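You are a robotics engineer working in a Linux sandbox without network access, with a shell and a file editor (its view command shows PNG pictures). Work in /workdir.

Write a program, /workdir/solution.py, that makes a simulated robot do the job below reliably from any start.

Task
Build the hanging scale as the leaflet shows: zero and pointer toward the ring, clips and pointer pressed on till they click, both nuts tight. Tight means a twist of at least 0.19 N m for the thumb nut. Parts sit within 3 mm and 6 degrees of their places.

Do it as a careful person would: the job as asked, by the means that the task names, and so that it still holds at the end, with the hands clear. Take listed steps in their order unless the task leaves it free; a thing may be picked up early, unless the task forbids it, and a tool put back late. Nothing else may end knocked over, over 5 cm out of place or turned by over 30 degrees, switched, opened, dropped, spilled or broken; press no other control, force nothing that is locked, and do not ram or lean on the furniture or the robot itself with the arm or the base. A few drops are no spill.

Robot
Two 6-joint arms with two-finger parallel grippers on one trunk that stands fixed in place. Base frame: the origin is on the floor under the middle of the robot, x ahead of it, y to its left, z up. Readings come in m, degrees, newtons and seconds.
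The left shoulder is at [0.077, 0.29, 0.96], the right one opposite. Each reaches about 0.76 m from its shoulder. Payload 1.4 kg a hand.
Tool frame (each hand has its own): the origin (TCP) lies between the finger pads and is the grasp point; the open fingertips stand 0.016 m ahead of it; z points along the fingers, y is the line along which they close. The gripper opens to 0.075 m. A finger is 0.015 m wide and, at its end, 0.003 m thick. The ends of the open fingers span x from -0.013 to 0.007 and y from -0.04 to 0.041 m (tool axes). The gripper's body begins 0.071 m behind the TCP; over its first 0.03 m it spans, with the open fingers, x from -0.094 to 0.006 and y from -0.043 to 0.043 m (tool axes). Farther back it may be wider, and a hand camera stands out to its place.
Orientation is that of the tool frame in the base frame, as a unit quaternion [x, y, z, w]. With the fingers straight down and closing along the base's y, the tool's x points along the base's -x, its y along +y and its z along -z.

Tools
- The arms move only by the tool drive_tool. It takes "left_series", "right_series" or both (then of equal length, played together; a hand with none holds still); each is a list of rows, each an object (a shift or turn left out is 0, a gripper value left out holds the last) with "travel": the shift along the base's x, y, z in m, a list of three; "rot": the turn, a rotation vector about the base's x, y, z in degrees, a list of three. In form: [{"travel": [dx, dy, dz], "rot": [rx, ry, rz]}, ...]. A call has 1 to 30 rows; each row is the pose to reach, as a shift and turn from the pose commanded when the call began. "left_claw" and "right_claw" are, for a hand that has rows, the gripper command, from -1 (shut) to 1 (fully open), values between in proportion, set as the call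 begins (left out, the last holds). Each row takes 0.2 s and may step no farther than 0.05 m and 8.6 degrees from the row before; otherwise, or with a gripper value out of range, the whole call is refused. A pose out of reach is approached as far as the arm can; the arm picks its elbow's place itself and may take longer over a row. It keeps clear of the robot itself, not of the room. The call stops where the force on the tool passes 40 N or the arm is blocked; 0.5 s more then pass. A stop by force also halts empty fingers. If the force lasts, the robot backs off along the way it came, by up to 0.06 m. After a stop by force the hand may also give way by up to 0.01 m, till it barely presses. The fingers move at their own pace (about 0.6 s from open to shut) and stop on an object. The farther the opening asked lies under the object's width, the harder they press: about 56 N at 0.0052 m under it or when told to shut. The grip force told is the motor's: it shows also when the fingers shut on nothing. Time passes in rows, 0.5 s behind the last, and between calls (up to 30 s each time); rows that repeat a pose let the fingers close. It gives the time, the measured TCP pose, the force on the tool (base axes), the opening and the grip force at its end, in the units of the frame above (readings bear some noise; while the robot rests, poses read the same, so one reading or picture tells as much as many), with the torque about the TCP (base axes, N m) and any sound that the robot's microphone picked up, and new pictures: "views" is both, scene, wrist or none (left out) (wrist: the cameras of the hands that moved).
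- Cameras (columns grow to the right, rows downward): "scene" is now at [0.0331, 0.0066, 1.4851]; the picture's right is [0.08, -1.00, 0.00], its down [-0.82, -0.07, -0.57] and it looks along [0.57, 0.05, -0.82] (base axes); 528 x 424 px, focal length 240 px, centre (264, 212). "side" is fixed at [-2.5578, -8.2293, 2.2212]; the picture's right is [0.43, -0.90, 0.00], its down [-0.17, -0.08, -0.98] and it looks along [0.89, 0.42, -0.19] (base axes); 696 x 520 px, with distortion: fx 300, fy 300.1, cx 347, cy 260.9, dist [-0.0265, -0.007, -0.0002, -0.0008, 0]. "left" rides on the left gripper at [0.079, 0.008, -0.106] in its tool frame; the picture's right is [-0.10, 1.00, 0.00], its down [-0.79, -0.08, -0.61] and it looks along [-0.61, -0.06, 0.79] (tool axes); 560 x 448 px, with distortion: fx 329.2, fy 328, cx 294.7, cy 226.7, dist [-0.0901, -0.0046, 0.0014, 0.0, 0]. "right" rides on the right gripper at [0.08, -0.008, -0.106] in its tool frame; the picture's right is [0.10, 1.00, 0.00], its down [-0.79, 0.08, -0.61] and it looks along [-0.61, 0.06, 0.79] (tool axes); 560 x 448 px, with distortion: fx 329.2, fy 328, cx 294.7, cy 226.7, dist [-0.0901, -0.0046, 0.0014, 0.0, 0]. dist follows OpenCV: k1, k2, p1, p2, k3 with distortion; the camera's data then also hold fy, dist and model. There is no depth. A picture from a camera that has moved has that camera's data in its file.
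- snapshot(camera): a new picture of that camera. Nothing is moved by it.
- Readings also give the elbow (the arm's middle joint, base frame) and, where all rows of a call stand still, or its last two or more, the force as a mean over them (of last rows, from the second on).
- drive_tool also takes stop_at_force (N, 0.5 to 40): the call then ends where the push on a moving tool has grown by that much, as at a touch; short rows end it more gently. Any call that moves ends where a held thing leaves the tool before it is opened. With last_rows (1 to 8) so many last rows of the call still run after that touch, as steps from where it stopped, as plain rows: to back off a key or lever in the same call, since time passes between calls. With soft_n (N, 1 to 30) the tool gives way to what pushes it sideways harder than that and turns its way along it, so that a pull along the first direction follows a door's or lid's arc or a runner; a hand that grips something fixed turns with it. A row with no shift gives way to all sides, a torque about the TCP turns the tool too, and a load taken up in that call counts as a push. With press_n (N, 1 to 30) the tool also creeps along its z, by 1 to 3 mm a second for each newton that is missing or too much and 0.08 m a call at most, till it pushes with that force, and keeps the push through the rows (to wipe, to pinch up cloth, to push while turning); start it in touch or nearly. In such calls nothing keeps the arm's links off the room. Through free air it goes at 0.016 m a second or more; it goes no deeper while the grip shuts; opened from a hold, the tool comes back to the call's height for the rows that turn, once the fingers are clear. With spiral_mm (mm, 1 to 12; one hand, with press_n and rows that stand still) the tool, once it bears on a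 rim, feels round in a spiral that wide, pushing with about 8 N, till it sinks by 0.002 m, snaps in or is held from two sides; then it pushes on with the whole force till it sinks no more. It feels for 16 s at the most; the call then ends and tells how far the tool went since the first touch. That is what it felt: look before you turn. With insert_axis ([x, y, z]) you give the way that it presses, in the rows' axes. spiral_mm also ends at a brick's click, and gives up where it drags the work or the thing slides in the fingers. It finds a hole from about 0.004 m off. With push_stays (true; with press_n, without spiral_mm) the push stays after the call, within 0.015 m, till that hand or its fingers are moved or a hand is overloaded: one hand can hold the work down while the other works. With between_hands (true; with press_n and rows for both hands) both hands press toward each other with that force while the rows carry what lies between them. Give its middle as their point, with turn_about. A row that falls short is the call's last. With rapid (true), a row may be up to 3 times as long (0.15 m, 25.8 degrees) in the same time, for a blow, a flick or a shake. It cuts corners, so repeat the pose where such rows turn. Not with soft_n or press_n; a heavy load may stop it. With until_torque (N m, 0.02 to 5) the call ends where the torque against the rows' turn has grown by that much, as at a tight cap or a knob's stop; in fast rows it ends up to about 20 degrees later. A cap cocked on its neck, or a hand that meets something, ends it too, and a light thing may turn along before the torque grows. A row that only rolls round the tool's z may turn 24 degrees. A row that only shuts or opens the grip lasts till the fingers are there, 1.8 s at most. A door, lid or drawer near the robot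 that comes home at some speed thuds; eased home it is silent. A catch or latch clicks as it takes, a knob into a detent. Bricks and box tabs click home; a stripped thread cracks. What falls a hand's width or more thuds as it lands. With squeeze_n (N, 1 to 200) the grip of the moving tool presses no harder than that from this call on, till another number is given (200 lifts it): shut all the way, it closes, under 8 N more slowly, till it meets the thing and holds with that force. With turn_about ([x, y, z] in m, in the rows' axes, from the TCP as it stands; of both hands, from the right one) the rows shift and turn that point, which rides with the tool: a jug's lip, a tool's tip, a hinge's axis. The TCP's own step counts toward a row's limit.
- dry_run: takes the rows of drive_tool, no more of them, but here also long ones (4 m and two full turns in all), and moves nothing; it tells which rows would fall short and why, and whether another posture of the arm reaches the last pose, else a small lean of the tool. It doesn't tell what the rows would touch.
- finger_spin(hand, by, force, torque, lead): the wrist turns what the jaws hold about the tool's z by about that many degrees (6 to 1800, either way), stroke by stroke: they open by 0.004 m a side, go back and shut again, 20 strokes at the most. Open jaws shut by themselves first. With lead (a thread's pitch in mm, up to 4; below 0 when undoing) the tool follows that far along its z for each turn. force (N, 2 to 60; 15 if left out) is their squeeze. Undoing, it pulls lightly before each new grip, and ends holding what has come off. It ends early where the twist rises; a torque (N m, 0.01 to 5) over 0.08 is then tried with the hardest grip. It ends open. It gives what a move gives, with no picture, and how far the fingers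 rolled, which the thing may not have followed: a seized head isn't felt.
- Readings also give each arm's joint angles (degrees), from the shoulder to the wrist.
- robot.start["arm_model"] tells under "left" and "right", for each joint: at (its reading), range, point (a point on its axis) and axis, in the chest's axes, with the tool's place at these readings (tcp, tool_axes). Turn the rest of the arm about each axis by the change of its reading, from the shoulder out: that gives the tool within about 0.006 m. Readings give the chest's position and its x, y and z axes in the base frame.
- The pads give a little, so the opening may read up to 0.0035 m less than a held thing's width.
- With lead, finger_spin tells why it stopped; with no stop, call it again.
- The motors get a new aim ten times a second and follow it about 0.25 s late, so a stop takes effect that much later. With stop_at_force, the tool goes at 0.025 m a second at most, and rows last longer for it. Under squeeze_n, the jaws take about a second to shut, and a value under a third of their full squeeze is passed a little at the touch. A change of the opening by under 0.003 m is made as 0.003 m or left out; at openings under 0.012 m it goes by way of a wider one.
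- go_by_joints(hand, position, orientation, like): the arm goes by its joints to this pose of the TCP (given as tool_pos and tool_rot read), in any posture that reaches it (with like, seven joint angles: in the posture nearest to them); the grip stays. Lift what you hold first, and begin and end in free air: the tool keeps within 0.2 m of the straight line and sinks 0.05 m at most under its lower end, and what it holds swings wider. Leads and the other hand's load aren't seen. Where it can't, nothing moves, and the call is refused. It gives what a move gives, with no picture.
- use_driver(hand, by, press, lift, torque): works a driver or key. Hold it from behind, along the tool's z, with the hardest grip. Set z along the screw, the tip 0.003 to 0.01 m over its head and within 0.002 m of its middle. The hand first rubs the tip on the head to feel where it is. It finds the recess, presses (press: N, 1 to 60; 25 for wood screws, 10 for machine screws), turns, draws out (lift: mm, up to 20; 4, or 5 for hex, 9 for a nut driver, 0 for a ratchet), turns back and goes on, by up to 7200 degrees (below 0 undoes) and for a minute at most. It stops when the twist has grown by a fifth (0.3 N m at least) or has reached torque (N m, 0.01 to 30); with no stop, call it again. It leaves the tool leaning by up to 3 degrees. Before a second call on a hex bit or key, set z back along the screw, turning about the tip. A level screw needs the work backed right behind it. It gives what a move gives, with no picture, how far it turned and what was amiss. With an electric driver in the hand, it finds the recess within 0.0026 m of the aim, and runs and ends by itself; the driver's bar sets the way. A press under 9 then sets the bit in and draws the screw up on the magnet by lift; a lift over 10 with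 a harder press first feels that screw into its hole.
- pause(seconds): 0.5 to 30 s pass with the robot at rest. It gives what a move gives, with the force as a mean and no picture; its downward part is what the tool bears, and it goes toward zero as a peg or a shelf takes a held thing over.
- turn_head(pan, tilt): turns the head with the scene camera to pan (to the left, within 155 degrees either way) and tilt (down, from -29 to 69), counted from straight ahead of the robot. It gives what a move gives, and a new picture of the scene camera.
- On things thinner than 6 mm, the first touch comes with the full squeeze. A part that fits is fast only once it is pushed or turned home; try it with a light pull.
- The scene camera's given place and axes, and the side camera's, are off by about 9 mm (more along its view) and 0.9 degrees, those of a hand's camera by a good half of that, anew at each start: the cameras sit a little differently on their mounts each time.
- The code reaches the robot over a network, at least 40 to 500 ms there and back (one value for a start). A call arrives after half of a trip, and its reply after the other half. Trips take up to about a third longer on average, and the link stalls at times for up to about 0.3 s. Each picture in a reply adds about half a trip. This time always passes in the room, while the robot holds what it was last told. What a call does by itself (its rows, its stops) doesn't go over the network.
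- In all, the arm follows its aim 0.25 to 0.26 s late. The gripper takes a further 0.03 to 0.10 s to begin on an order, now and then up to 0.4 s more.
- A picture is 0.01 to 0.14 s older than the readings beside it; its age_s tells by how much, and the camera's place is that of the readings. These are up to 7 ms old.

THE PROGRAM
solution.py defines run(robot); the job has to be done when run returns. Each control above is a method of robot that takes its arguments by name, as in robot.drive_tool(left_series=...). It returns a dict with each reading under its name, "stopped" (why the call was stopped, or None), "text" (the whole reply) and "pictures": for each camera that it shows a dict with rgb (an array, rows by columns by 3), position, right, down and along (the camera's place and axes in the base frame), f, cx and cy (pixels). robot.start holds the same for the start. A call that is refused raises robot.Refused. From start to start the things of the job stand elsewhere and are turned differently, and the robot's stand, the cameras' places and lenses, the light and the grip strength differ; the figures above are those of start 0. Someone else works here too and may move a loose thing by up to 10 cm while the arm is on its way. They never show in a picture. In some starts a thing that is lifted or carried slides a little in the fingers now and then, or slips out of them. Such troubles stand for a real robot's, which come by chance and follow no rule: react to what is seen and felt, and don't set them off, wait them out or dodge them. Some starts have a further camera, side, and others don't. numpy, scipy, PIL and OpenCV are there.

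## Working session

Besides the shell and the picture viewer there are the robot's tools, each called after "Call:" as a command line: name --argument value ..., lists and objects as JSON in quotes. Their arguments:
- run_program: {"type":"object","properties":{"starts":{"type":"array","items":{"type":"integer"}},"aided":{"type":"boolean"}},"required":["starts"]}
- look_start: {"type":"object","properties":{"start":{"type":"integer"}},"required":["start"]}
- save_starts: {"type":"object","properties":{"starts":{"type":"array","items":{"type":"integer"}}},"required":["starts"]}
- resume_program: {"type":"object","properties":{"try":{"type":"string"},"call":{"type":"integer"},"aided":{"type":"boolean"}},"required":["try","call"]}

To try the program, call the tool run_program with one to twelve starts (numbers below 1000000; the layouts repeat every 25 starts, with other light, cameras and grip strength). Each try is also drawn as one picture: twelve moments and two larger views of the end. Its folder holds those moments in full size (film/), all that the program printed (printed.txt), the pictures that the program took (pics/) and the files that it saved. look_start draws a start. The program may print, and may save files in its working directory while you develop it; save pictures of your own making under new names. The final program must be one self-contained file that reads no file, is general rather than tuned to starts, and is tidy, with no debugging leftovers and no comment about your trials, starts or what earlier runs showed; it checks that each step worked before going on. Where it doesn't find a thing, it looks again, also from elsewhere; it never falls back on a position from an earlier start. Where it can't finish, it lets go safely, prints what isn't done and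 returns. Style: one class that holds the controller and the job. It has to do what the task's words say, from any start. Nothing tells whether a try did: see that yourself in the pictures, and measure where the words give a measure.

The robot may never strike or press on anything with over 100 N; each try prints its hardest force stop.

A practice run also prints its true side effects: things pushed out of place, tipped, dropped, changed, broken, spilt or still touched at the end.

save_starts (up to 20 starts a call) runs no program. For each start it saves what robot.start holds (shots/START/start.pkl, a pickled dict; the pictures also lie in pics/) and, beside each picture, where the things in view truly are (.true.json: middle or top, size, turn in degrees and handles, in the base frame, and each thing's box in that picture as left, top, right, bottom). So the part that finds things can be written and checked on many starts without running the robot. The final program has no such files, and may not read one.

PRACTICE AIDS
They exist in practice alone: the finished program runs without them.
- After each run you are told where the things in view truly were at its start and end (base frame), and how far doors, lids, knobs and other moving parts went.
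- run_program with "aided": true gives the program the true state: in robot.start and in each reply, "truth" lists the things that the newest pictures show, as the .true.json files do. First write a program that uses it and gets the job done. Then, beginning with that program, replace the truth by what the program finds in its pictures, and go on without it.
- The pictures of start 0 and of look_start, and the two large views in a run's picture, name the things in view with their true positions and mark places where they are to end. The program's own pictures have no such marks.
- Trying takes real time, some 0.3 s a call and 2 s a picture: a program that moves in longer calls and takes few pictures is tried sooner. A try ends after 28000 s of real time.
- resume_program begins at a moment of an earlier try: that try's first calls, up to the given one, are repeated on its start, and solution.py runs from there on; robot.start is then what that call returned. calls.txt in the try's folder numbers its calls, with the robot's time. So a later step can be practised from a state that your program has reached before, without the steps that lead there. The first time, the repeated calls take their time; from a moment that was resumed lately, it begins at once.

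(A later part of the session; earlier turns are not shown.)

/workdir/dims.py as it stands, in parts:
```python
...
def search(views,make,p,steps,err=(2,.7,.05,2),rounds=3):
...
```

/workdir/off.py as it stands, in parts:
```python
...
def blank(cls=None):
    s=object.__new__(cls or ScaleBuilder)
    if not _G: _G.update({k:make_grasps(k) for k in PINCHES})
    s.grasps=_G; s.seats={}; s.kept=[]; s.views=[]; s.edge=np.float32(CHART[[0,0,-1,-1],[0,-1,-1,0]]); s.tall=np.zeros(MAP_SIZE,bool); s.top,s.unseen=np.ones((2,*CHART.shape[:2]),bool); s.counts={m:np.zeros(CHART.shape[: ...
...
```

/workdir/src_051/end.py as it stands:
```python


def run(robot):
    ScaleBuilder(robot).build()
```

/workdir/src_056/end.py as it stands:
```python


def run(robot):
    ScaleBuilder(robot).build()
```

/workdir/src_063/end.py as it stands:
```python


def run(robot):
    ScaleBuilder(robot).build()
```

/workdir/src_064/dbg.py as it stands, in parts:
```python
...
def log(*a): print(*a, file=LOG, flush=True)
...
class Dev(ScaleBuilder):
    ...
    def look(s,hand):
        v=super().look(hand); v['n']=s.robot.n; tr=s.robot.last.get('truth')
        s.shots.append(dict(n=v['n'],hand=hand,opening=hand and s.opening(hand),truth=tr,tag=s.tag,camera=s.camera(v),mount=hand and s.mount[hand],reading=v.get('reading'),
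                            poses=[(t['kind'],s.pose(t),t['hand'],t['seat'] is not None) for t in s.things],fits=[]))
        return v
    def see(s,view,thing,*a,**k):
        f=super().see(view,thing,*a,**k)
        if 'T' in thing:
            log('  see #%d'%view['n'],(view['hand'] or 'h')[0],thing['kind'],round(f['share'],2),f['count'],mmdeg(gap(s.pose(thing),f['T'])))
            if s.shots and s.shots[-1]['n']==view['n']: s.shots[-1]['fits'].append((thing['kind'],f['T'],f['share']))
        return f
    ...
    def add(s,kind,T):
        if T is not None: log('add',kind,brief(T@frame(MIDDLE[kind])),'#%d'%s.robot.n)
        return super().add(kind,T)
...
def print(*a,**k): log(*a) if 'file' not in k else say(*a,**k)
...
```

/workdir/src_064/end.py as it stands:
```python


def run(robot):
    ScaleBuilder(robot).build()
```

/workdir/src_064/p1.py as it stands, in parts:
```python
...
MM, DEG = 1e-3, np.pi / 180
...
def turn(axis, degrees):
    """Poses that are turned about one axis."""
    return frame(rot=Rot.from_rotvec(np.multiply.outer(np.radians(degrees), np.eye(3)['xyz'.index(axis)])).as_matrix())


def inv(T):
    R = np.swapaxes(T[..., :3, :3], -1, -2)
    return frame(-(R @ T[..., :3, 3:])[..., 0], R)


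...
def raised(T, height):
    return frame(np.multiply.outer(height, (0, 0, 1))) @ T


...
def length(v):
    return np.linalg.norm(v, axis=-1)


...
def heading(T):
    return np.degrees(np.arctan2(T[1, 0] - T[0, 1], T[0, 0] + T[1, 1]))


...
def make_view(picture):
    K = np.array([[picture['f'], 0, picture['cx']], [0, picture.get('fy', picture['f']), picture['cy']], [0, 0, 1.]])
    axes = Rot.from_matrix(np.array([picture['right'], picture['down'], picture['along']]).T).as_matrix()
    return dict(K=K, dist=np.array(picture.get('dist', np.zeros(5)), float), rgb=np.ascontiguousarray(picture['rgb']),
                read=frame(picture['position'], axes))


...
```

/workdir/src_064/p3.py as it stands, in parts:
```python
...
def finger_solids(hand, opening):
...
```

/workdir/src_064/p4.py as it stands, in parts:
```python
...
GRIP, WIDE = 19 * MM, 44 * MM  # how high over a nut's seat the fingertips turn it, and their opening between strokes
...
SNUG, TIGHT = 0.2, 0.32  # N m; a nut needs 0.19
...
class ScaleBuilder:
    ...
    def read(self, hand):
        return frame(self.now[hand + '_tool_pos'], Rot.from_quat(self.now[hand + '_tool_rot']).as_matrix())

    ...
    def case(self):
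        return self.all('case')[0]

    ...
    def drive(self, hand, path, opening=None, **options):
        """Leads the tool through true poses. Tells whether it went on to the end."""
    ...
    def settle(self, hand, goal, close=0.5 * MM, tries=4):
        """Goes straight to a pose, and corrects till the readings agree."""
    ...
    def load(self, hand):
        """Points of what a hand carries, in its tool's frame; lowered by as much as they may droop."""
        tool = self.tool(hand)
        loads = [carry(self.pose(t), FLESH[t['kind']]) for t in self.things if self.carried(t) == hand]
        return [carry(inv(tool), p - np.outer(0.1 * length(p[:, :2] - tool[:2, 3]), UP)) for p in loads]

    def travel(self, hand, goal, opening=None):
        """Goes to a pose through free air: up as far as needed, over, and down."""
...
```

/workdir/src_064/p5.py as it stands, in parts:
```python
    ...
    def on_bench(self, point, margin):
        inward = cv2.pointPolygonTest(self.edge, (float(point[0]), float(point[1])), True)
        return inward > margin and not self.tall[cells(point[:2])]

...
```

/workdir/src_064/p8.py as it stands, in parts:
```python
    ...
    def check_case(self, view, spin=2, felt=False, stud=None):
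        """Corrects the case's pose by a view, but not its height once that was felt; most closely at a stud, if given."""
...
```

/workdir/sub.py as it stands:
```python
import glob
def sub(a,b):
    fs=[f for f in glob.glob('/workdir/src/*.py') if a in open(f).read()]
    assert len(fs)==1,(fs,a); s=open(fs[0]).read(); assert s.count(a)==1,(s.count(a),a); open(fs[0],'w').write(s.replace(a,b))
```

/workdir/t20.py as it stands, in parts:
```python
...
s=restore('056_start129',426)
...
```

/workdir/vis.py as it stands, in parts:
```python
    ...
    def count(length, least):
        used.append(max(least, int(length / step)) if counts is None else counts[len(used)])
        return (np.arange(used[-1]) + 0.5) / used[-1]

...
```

```bash
cd /workdir && cat > creep.py <<'EOF'
import sys,glob,re,pickle,numpy as np
for r in sys.argv[1:]:
  for d in sorted(glob.glob(f'/workdir/runs/{r}*')):
    S=pickle.load(open(d+'/shots.pkl','rb')); L=open(d+'/log.txt').read(); out=[]
    for m in re.finditer(r'> tighten (\d) \[call (\d+)\](.*?)(RELEASE nut #(\d+)|\Z)',L,re.S):
        a,b=int(m[2]),int(m[5] or 99999); P=[(t['centre'][0],t['centre'][1],t['yaw']) for s in S if a<=s['n']<=b for t in s['truth'] or [] if t['name']=='glazed cover' and t['centre'][2]>.7]
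        if not P: continue
        P=np.array(P); h=re.search(r'\} ([lr]) \[',m[3]); out.append('%s n%d d(%d,%d,%d°)'%(h and h[1],m[3].count('until_torque'),*np.round((P[-1]-P[0])*(1e3,1e3,1))))
    print(d[-3:],' | '.join(out))
EOF
python creep.py 063 064
```

```text
137 r n20 d(2,5,-5°) | r n22 d(6,2,4°)
138 l n1 d(-1,0,0°) | l n20 d(9,-14,-11°) | r n20 d(-3,-5,-3°)
139 r n24 d(2,36,-29°) | r n20 d(16,1,11°)
140 r n20 d(7,16,-13°) | r n20 d(6,-2,5°)
141 r n20 d(-5,10,-9°) | l n61 d(21,7,-5°)
143 l n22 d(2,17,-9°) | r n20 d(-3,1,-3°)
145 r n20 d(14,29,-27°) | r n20 d(13,-6,10°)
146 l n27 d(6,10,-11°) | r n22 d(6,11,-1°)
148 
149 r n50 d(-1,1,1°) | r n20 d(10,0,6°)
150 l n20 d(6,11,-1°) | r n20 d(-9,19,-14°)
151 l n38 d(2,1,-6°) | r n20 d(-3,-1,-2°)
152 
153 r n20 d(5,13,-12°) | r n22 d(8,-8,4°)
154 r n26 d(-5,15,-46°) | r n20 d(14,1,10°)
156 l n11 d(-37,-61,-9°)
157 r n20 d(-8,0,-5°) | l n58 d(10,12,-12°)
158 r n38 d(-5,5,-3°) | r n20 d(0,-2,-4°)
159 
160 l n20 d(2,2,-1°) | l n20 d(0,0,0°)
161 l n38 d(13,6,-6°) | l n22 d(2,-2,0°)
167 l n20 d(11,2,-10°) | r n20 d(-1,-4,-2°)
169 r n22 d(-11,29,-30°) | r n20 d(20,-4,13°)
172 l n22 d(4,5,-1°) | r n20 d(-10,-2,-12°)
```

```bash
cd /workdir && cat > e.py <<'EOF'
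from sub import sub
sub('''        self.travel(hand, raised(self.case['T'] @ poses[0], 0.03), WIDE)
        for stroke in range(120):
            if not self.check_case(self.look(hand), 2, True, seat):
                break
            if not stroke:
                self.settle(hand, raised(self.case['T'] @ poses[0], 0.018), MM, 2)
''','''        self.travel(hand, raised(self.case['T'] @ poses[0], 0.03), WIDE)
        places, pull = [], np.zeros(3)
        for stroke in range(120):
            if not self.check_case(self.look(hand), 2, True, seat) or self.near_edge():
                break
            places.append((self.case['T'] @ seat)[:3, 3] * (1, 1, 0))
            if stroke:  # a stroke tends to drag the scale along, so the next one pulls against that
                pull = pull - 0.6 * (places[-1] - places[-2]) - 0.12 * (places[-1] - places[0])
                pull *= 0.012 / max(length(pull), 0.012)
            else:
                self.settle(hand, raised(self.case['T'] @ poses[0], 0.018), MM, 2)
''')
sub('''            path = seat @ turn('z', -np.arange(1.5, 16, 1.5)) @ inv(seat) @ poses[0] if snug else poses[1:]
            resisted = not self.drive(hand, self.case['T'] @ path, until_torque=TIGHT if snug else SNUG)
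''','''            path = self.case['T'] @ (seat @ turn('z', -np.arange(1.5, 16, 1.5)) @ inv(seat) @ poses[0] if snug else poses[1:])
            path[:, :3, 3] += np.outer(np.linspace(0, not snug, len(path) + 1)[1:], pull)
            resisted = not self.drive(hand, path, until_torque=TIGHT if snug else SNUG)
''')
sub('''seat if kind == 'nut' else None) and not blind:
''','''seat if kind == 'nut' else None) and not blind or self.near_edge():
''')
sub('''    def move_case(self, steps):''','''    def near_edge(self):
        return not self.on_bench(self.case['T'][:3, 3], 0.04)

    def move_case(self, steps):''')
EOF
python e.py; awk '/fit_part cover/{f=1} f' runs/064_start152/log.txt | sed 's/  */ /g' | cut -c1-150 | grep -v "^> route" | grep -v "^ see.*cover" | head -60
```

```text
> fit_part cover 0 [call 627]
<route 6.7 left 39 tilt 22 from [712.3 359.4 741.8] h165.7 t0.2 to [390.3 540.3 741.4] h-120.0 t0.0 cpu 0.4
<route 6.7 left 39 tilt 22 from [712.3 359.4 741.8] h165.7 t0.2 to [390.3 540.3 741.4] h-120.0 t0.0 cpu 0.4
> take cover [call 627]
 lower left -1.4 Fz 5.7
 grip w 23.7
< take True
> put cover [call 637]
 lower left -3.6 Fz 2.0
 grip w 41.6
<route 1.3 left 28 tilt 15 from [391.8 543.1 742.2] h-119.7 t0.5 to None cpu 0.0
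> take cover [call 645]
 lower left -1.3 Fz 3.5
 grip w 23.8
< take True
> cap cover [call 656]
 see #659 l case 0.74 217 [-1.3 -3.5 0.5 0.2 0.1 -0.9]
 offset #659 [-2.6 45.9 13.7 -1.3 11.3 3.1] true [-0.1 43.9 16. 2. 11. ]
 see #663 l case 0.28 128 [ 3.3 -3.5 0.1 0.1 -0. 0. ]
 see #663 l case 0.81 337 [ 7.8 -5.7 0.1 -0.9 0.5 -0. ]
 offset #663 [-8.1 7. 17.9 2.6 5.5 -0.5] true [-6.9 4.2 17. 5. 8. ]
 see #667 l case 0.88 315 [ 1.7 -2.1 0.4 -0.4 -0.1 -0. ]
 offset #667 [-0.8 1.8 23.6 0. 2.3 -0. ] true [-2.2 -0.2 17. 8. 5. ]
 call 671 drive_tool {'press_n': 4} l [307.1 -77.1 812.8] F [-0.5 0.7 2.2] w 23.7 60.1 
 see #672 l case 0.32 74 [ 2. -1.1 -0.2 0.1 0.2 -0. ]
 see #672 l case 0.37 95 [ 2.3 -1. 0. 0.2 -0.1 0. ]
 offset #672 [ 4.4 -0.8 6.1 -0. -4.2 0. ] true [ 2.8 -1. 2. 9. 1. ]
 lower left 1.6 Fz 2.0
 see #679 l case 0.45 86 [ 0.9 0.8 0.7 -0.1 0. -0. ]
 see #679 l case 0.5 94 [ 0.9 0.1 -0.7 -0.9 0.2 -0. ]
 offset #679 [ 6.6 -2.5 6.9 -0.4 -2. 0. ] true [ 5.7 -2. 4. 10. 3. ]
 see #683 l case 0.52 434 [-1.1 1. 0.5 0.6 0.2 -0.6]
 see #683 l case 0.51 427 [-1. 1.2 0.3 0.9 0.2 0.6]
 offset #683 [ 3.5 -41.9 40.9 -1.4 -0.1 -0.5] true [ 11. -41.9 40. 9. 1. ]
 see #686 l case 0.65 207 [ 0.2 0.5 1.1 0.2 0. -0. ]
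 offset #686 [-2.1 -0.8 37.1 -0.1 -3.6 0.1] true [-1.9 -2.5 37. 10. 3. ]
 see #689 l case 0.6 199 [-0.5 -0.5 -0.9 0.1 -0.2 0. ]
 offset #689 [-0.5 0.6 33.9 0. -4. -0.1] true [-0.3 -0.9 34. 10. 3. ]
 call 691 drive_tool {'press_n': 4} l [304.5 -76.2 808.4] F [-0.7 -1.1 5. ] w 23.7 60.0 
 see #692 l case 0.58 157 [ 1.8 1.5 -1. 0.3 -0.1 -0. ]
 offset #692 [-0.3 -1.1 9.2 -0.2 -5.5 0. ] true [-1. -2.8 8. 10. 4. ]
 lower left 2.1 Fz 2.5
 see #699 l case 0.51 93 [ 0.4 -0.6 0.6 -0.2 -0.2 0. ]
 see #699 l case 0.51 93 [ 0.5 -0.5 0.7 -0.2 -0.4 0. ]
 offset #699 [ 3. -1.1 1.8 0.2 1.1 -0.3] true [ 3.5 -2.2 2. 9. 1. ]
 grip w 41.8
 see #702 l case 0.47 154 [-2.1 1.7 0.3 -0.3 -0.2 -1.5]
 see #702 l case 0.48 159 [-2. 1.6 0.2 -0.4 -0.4 -1.5]
 see #704 l case 0.61 367 [-0.4 0.8 0.4 0.1 -0.6 -0.5]
 see #706 l case 0.56 343 [ 1.2 -1.2 -1. 0.1 0.3 1.2]
 see #708 l case 0.58 358 [ 1.5 0. -1.5 -0.3 -0.4 -0.6]
> seek cover [call 708]
> seek_case [call 734]
 see #737 l case 0.39 528 [-2.1 0.2 -0.2 -0.1 0. -1.7]
 see #737 l case 0.37 499 [-1.9 0.1 -0.3 -0.2 0.1 5.4]
 see #737 l case 0.49 654 [ -2.4 0.4 -0.1 0.3 -0.4 -10.5]
 see #737 l case 0.39 491 [-1.1 0.8 0.1 -1. 0.6 63.2]
 see #737 l case 0.4 495 [-1. 0.9 0.1 -1.1 0.6 71. ]
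 see #737 l case 0.4 499 [-1.2 0.7 0. -0.9 0.4 56.1]
 see #739 l case 0.42 484 [-2.3 -0.5 1.3 0.7 0.3 -2.1]
```

```bash
cd /workdir && awk '/fit_part spring 1/{f=1} f' runs/064_start159/log.txt | sed 's/  */ /g' | cut -c1-130 | grep -v "^> route\|^ see\|^> seek\|^> take" | uniq | head -56
```

```text
> fit_part spring 1 [call 299]
<route inf left 0 tilt 37 from [718.6 -9.6 741.4] h20.0 t0.1 to None cpu 0.0
> draw_near spring [call 299]
 bear 307 [-1.5 -3.7 -7. ] moved [ 0.6 -1.2 -0.4 -0.5 0. -0.4] F [ 9.6 -5.3 -0.6] 
add spring [706.8 -35. 747.2] h17.9 t0.5 #312
<route inf left 0 tilt 38 from [706.8 -34.9 741.5] h17.9 t0.5 to None cpu 0.0
> draw_near spring [call 312]
 bear 320 [-0.3 -4. -7. ] moved [-4.1 4.4 -3.8 1. 1. 0.7] F [10.6 0.6 -2.5] 
add spring [707.7 -37.6 746.9] h20.5 t0.6 #338
<route inf left 0 tilt 38 from [707.7 -37.6 741.6] h20.5 t0.6 to None cpu 0.0
> draw_near spring [call 338]
 bear 346 [-0.1 -4. -7. ] moved [-3.1 1.1 -2.9 0.3 0.7 0.2] F [12. -0.3 -3.5] 
add spring [707.3 -41.1 747.3] h20.6 t0.3 #360
<route inf left 0 tilt 38 from [707.3 -41. 741.4] h20.6 t0.3 to None cpu 0.0
> draw_near spring [call 360]
 bear 367 [-0.3 -4. -7. ] moved [-1.8 0.2 -3.3 0.5 0.9 0.2] F [-3.2 0.6 -0.2] 
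add spring [708.5 -43.6 747.4] h21.4 t0.5 #377
<route inf left 0 tilt 38 from [708.5 -43.5 741.6] h21.4 t0.5 to None cpu 0.0
> draw_near spring [call 377]
add spring [758. -8.3 748. ] h21.4 t1.0 #381
<route inf left 0 tilt 38 from [758. -8.2 741.9] h21.4 t1.0 to None cpu 0.0
> draw_near spring [call 381]
add spring [756.6 -5.9 747.3] h21.4 t0.7 #383
<route inf left 0 tilt 38 from [756.6 -5.8 741.7] h21.4 t0.7 to None cpu 0.0
> draw_near spring [call 383]
 bear 391 [ 0.9 3.9 -7.3] moved [-2.6 -3.3 1.3 -0.7 0.6 -0.4] F [10.3 -3.6 -1.1] 
add spring [751.1 -15.1 747.2] h9.4 t0.5 #395
<route inf left 0 tilt 38 from [751.1 -15.1 741.6] h9.4 t0.5 to None cpu 0.0
> draw_near spring [call 395]
 bear 404 [-0.3 -4. -7. ] moved [ 0.6 -0.7 -2.1 -0.9 0. -0.1] F [-2.9 0.8 0.1] 
add spring [ 741.4 -156.7 748.2] h9.3 t0.2 #408
<route inf left 0 tilt 37 from [ 741.5 -156.7 741.7] h9.3 t0.2 to None cpu 0.0
> draw_near spring [call 408]
 bear 415 [-3.5 -2. -7. ] moved [-1.4 4.3 -2.7 0. 0.2 0.7] F [-0.5 0.8 -3.1] 
add spring [ 737.6 -158.6 747.8] h16.3 t0.6 #419
<route inf left 0 tilt 37 from [ 737.6 -158.6 741.7] h16.3 t0.6 to None cpu 0.0
> draw_near spring [call 419]
 bear 427 [-3.1 -2.5 -7. ] moved [-1.1 2. -3.4 0.5 0.1 0.7] F [ 2.3 0.7 -2.2] 
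add spring [ 737.7 -157.9 747.7] h9.6 t0.6 #430
<route inf left 0 tilt 37 from [ 737.7 -157.9 741.7] h9.6 t0.6 to None cpu 0.0
> draw_near spring [call 430]
 bear 438 [-3.5 -2. -7. ] moved [-0.1 3.7 -3.5 0.5 0.4 0.5] F [ 0.1 0.7 -0.2] 
add spring [ 734.9 -158.6 747.5] h19.5 t0.2 #441
<route inf left 0 tilt 37 from [ 734.9 -158.6 741.4] h19.5 t0.2 to None cpu 0.0
> draw_near spring [call 441]
 bear 449 [-3.1 -2.5 -7. ] moved [-2. 0.9 -3.4 -0.2 0.5 0.5] F [-0.7 0.4 -3.3] 
add spring [ 733.8 -157.3 747.8] h8.2 t0.4 #452
<route inf left 0 tilt 37 from [ 733.8 -157.4 741.6] h8.2 t0.4 to None cpu 0.0
> draw_near spring [call 452]
 bear 459 [-3.5 -2. -7. ] moved [ 0.2 1. -3.4 0.1 0.6 0.5] F [ 0.3 0.9 -0.9] 
add spring [ 731.6 -159.1 747.7] h16.2 t0.5 #462
<route inf left 0 tilt 37 from [ 731.6 -159.1 741.7] h16.2 t0.5 to None cpu 0.0
> draw_near spring [call 462]
 bear 470 [-3.1 -2.5 -7. ] moved [-0.5 1.2 -3.1 0.3 -0. 0.5] F [ 5.3 0.6 -4. ] 
add spring [ 731.8 -157.2 747.7] h8.7 t0.4 #473
<route inf left 0 tilt 37 from [ 731.8 -157.3 741.6] h8.7 t0.4 to None cpu 0.0
```

```bash
cd /workdir && python ov.py 064_start152 3 420 659:case 683:case 689:case 699:case 702:case 706:case
```

```text
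(no output)
```

View /workdir/v/a.png

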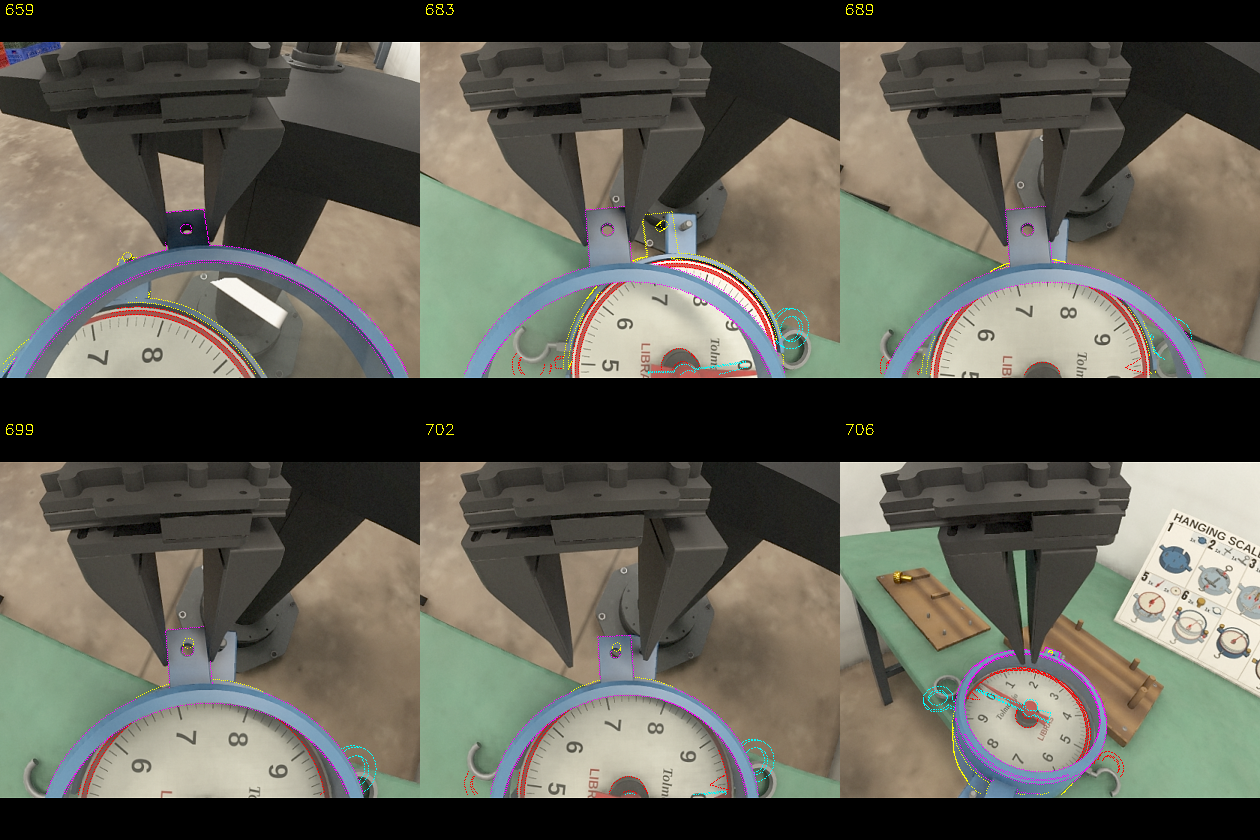

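```bash
cd /workdir && cat > hs.py <<'EOF'
# harness: state of a stored shot
exec(open('/workdir/ov.py').read().split("if __name__")[0])
class Off(ScaleBuilder):
    def camera(s,v): return v['camera']
_S={}
def shots(run):
    if run not in _S:
        d=glob.glob(f'/workdir/runs/{run}*')[0]; S=pickle.load(open(d+'/shots.pkl','rb'))
        fs=[f for f in glob.glob(d+'/pics/*.png') if not os.path.basename(f).startswith('000')]; fs.sort(key=lambda f:int(os.path.basename(f).split('_')[0]))
        for i,m in enumerate(S): m['file']=fs[len(fs)-len(S)+i] if len(fs)>=len(S) else fs[i] if i<len(fs) else None
        _S[run]=S
    return _S[run]
def state(m):
    f=m['file']; j=json.load(open(f[:-4]+'.json')); j['rgb']=cv2.imread(f)[...,::-1]; v=make_view(j); v.update(m); v['fingers']=finger_solids(m['hand'],m['opening'])
    s=blank(Off); s.mount={v['hand']:v['mount']}; s.things=[]; s.bench=.74; C=[T for k,T,h,se in m['poses'] if k=='case'][0]
    for k,T,h,se in m['poses']:
        if h:
            F=[(sh,i,P) for i,(kk,P,sh) in enumerate(m['fits']) if kk==k]; T=max(F)[2] if F else T
        t=s.add(k,T); t['held']=h
        if se: t['seat']=inv(C)@T
    return s,v
def true_yaw(m):
    for t in m['truth'] or []:
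        if t['name']=='scale case': return t['yaw']
    for t in m['truth'] or []:
        if t['name']=='scale dial' and abs(t['centre'][2]-.787)<.002: return t['yaw']
EOF
cat > t25.py <<'EOF'
exec(open('/workdir/hs.py').read())
for d in sorted(glob.glob('runs/064*')+glob.glob('runs/063*'))[int(sys.argv[1])::2]:
    run=os.path.basename(d); n=0
    for m in shots(run):
        F=[(sh,i,T) for i,(k,T,sh) in enumerate(m['fits']) if k=='case']
        if not F or m['tag'] not in('insert','cap','gauge','tighten','straighten') or max(F[:2])[0]>.64 or not m['file']: continue
        s,v=state(m); s.case['T']=max(F[:2])[2]; n+=1
        f0=s.see(v,s.case,(1,.05,.05,.5)); G=[s.see(v,s.case,(3,.05,.05,3),8,s.case['T']@turn('z',a)) for a in(5,-5,10,-10)]
        g=max(G,key=lambda f:f['share']); y=true_yaw(m); e=lambda f: None if y is None else round((heading(f['T'])-y+180)%360-180)
        if g['share']>f0['share']+.05 or y is not None and abs(e(f0))>4: print(run[-3:],m['n'],m['tag'],[t['kind'] for t in s.things if t['held']],'%.2f %d'%(f0['share'],f0['count']),e(f0),'-> %.2f %d'%(g['share'],g['count']),e(g),flush=True)
    print(run[-3:],'n',n,file=sys.stderr)
EOF
(python t25.py 0 > o1.txt 2>o3.txt & python t25.py 1 > o2.txt 2>>o3.txt; wait); cat o1.txt o2.txt | grep -v "^143.*dial" | cut -c1-80 | head -90; tr '\n' ' ' < o3.txt | cut -c1-400
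```

```text
Still running in the background as job /tmp/bash_jobs.1000/a1be1dacb02d (pid 18192).
```

```bash
cd /workdir && cat o1.txt o2.txt | grep -v "^143.*dial" | cut -c1-80 | head -70; tr '\n' ' ' < o3.txt | cut -c1-400; uptime
```

```text
139 1171 tighten [] 0.54 224 7 -> 0.55 229 3
145 681 insert ['dial'] 0.41 73 0 -> 0.48 115 4
145 911 tighten [] 0.60 312 5 -> 0.72 371 1
152 672 cap ['cover'] 0.38 82 9 -> 0.64 122 -1
152 679 cap ['cover'] 0.49 90 10 -> 0.67 121 0
152 683 cap ['cover'] 0.52 436 9 -> 0.61 563 -1
152 689 cap ['cover'] 0.59 200 9 -> 0.71 241 -1
152 692 cap ['cover'] 0.58 155 10 -> 0.70 184 0
152 699 cap ['cover'] 0.52 92 9 -> 0.72 146 -1
152 702 cap [] 0.49 162 11 -> 0.60 197 1
152 704 cap [] 0.61 366 10 -> 0.83 509 1
152 706 cap [] 0.56 339 12 -> 0.67 421 1
152 708 cap [] 0.57 354 11 -> 0.67 437 1
138 1068 tighten [] 0.62 498 4 -> 0.68 553 1
137 n 35 139 n 79 141 n 35 145 n 72 148 n 43 150 n 51 152 n 31 
 10:32:45 up 1 day, 58 min,  0 users,  load average: 3.75, 3.25, 1.97
```

```bash
cd /workdir && export OMP_NUM_THREADS=1 OPENBLAS_NUM_THREADS=1; python - <<'EOF'
import pickle
S=pickle.load(open('/workdir/runs/064_start159/shots.pkl','rb'))
for m in S:
    if 299<=m['n']<=500 and m['tag']=='draw_near':
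        t=[t for t in m['truth'] if t['name']=='coil spring' and t['centre'][0]>.55]
        print(m['n'],[(x['centre'],x['yaw'],x.get('tilt')) for x in t],[((f[1][:3,3]*1e3).round(),round(f[2],2)) for f in m['fits']])
EOF
python ov.py 064_start159 3 420 315:spring:130 410:spring:130 422:spring:130 433:spring:130 419:spring 486:spring:130
```

```text
302 [([0.716, -0.007, 0.746], -160.0, 0)] [(array([721.,  -5., 740.]), np.float64(0.76))]
314 [([0.704, -0.033, 0.746], -162.0, 0)] [(array([712., -30., 741.]), np.float64(0.88))]
340 [([0.705, -0.036, 0.746], -159.0, 0)] [(array([716., -31., 741.]), np.float64(0.9))]
362 [([0.705, -0.039, 0.746], -159.0, 0)] [(array([711., -38., 741.]), np.float64(0.86))]
379 [([0.755, -0.007, 0.746], -159.0, 0)] [(array([709., -44., 741.]), np.float64(0.0))]
386 [([0.755, -0.007, 0.746], -159.0, 0)] [(array([764.,  -8., 742.]), np.float64(0.82))]
398 [([0.747, -0.011, 0.746], -171.0, 45)] [(array([752.,  -8., 741.]), np.float64(0.72))]
410 [([0.74, -0.154, 0.746], -171.0, 45)] [(array([ 742., -159.,  741.]), np.float64(0.71))]
421 [([0.74, -0.155, 0.746], -163.0, 45)] [(array([ 741., -156.,  741.]), np.float64(0.66))]
432 [([0.74, -0.155, 0.746], -170.0, 45)] [(array([ 740., -157.,  741.]), np.float64(0.57))]
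443 [([0.737, -0.155, 0.746], -161.0, 45)] [(array([ 739., -156.,  741.]), np.float64(0.54))]
454 [([0.736, -0.155, 0.746], -172.0, 45)] [(array([ 736., -157.,  741.]), np.float64(0.6))]
464 [([0.734, -0.155, 0.746], -164.0, 45)] [(array([ 735., -155.,  741.]), np.float64(0.61))]
475 [([0.734, -0.154, 0.746], -171.0, 45)] [(array([ 734., -156.,  741.]), np.float64(0.56))]
486 [([0.731, -0.154, 0.746], -164.0, 45)] [(array([ 732., -155.,  741.]), np.float64(0.59))]
```

View /workdir/v/a.png

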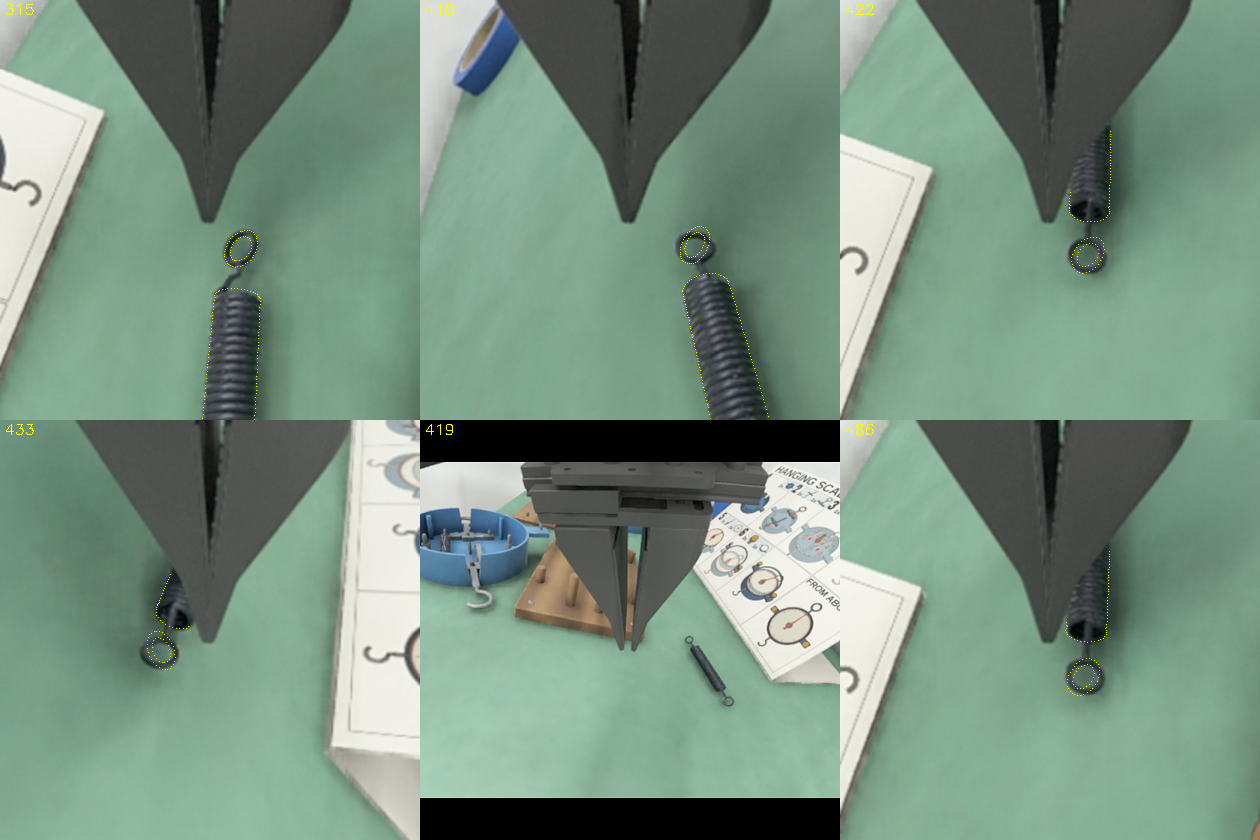

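```bash
cd /workdir; kill -- -$(cat /tmp/bash_jobs.1000/a1be1dacb02d/pid) 2>/dev/null; wc -l src/*.py; cat sub.py; cat build.py; ls runs | tail -15
```

```text
   124 src/dbg.py
     4 src/end.py
   384 src/p1.py
   235 src/p2.py
   133 src/p3.py
   316 src/p4.py
   254 src/p5.py
   264 src/p6.py
   361 src/p7.py
   346 src/p8.py
  2421 total
import glob
def sub(a,b):
    fs=[f for f in glob.glob('/workdir/src/*.py') if a in open(f).read()]
    assert len(fs)==1,(fs,a); s=open(fs[0]).read(); assert s.count(a)==1,(s.count(a),a); open(fs[0],'w').write(s.replace(a,b))
import sys,glob,os
# build.py [experiment file [run_folder:call]] -> solution.py
os.chdir('/workdir')
parts=sorted(glob.glob('src/p*.py'))+(['src/dbg.py',sys.argv[1]] if sys.argv[1:] else ['src/end.py'])
text=''.join(open(f).read() for f in parts)
if sys.argv[1:]:
    ck=None
    if sys.argv[2:]:
        ck=[]
        for a in sys.argv[2:]:
            run,n=a.split(':'); c=glob.glob(f'/workdir/runs/{run}*/ck_{n}.pkl'); assert len(c)==1,c; ck+=c
    text+='\nRESUME=%r\n'%ck
compile(text,'solution.py','exec'); open('solution.py','w').write(text)
063_start149
063_start150
063_start151
064_start152
064_start153
064_start154
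064_start156
064_start157
064_start158
064_start159
064_start160
064_start161
064_start167
064_start169
064_start172
```

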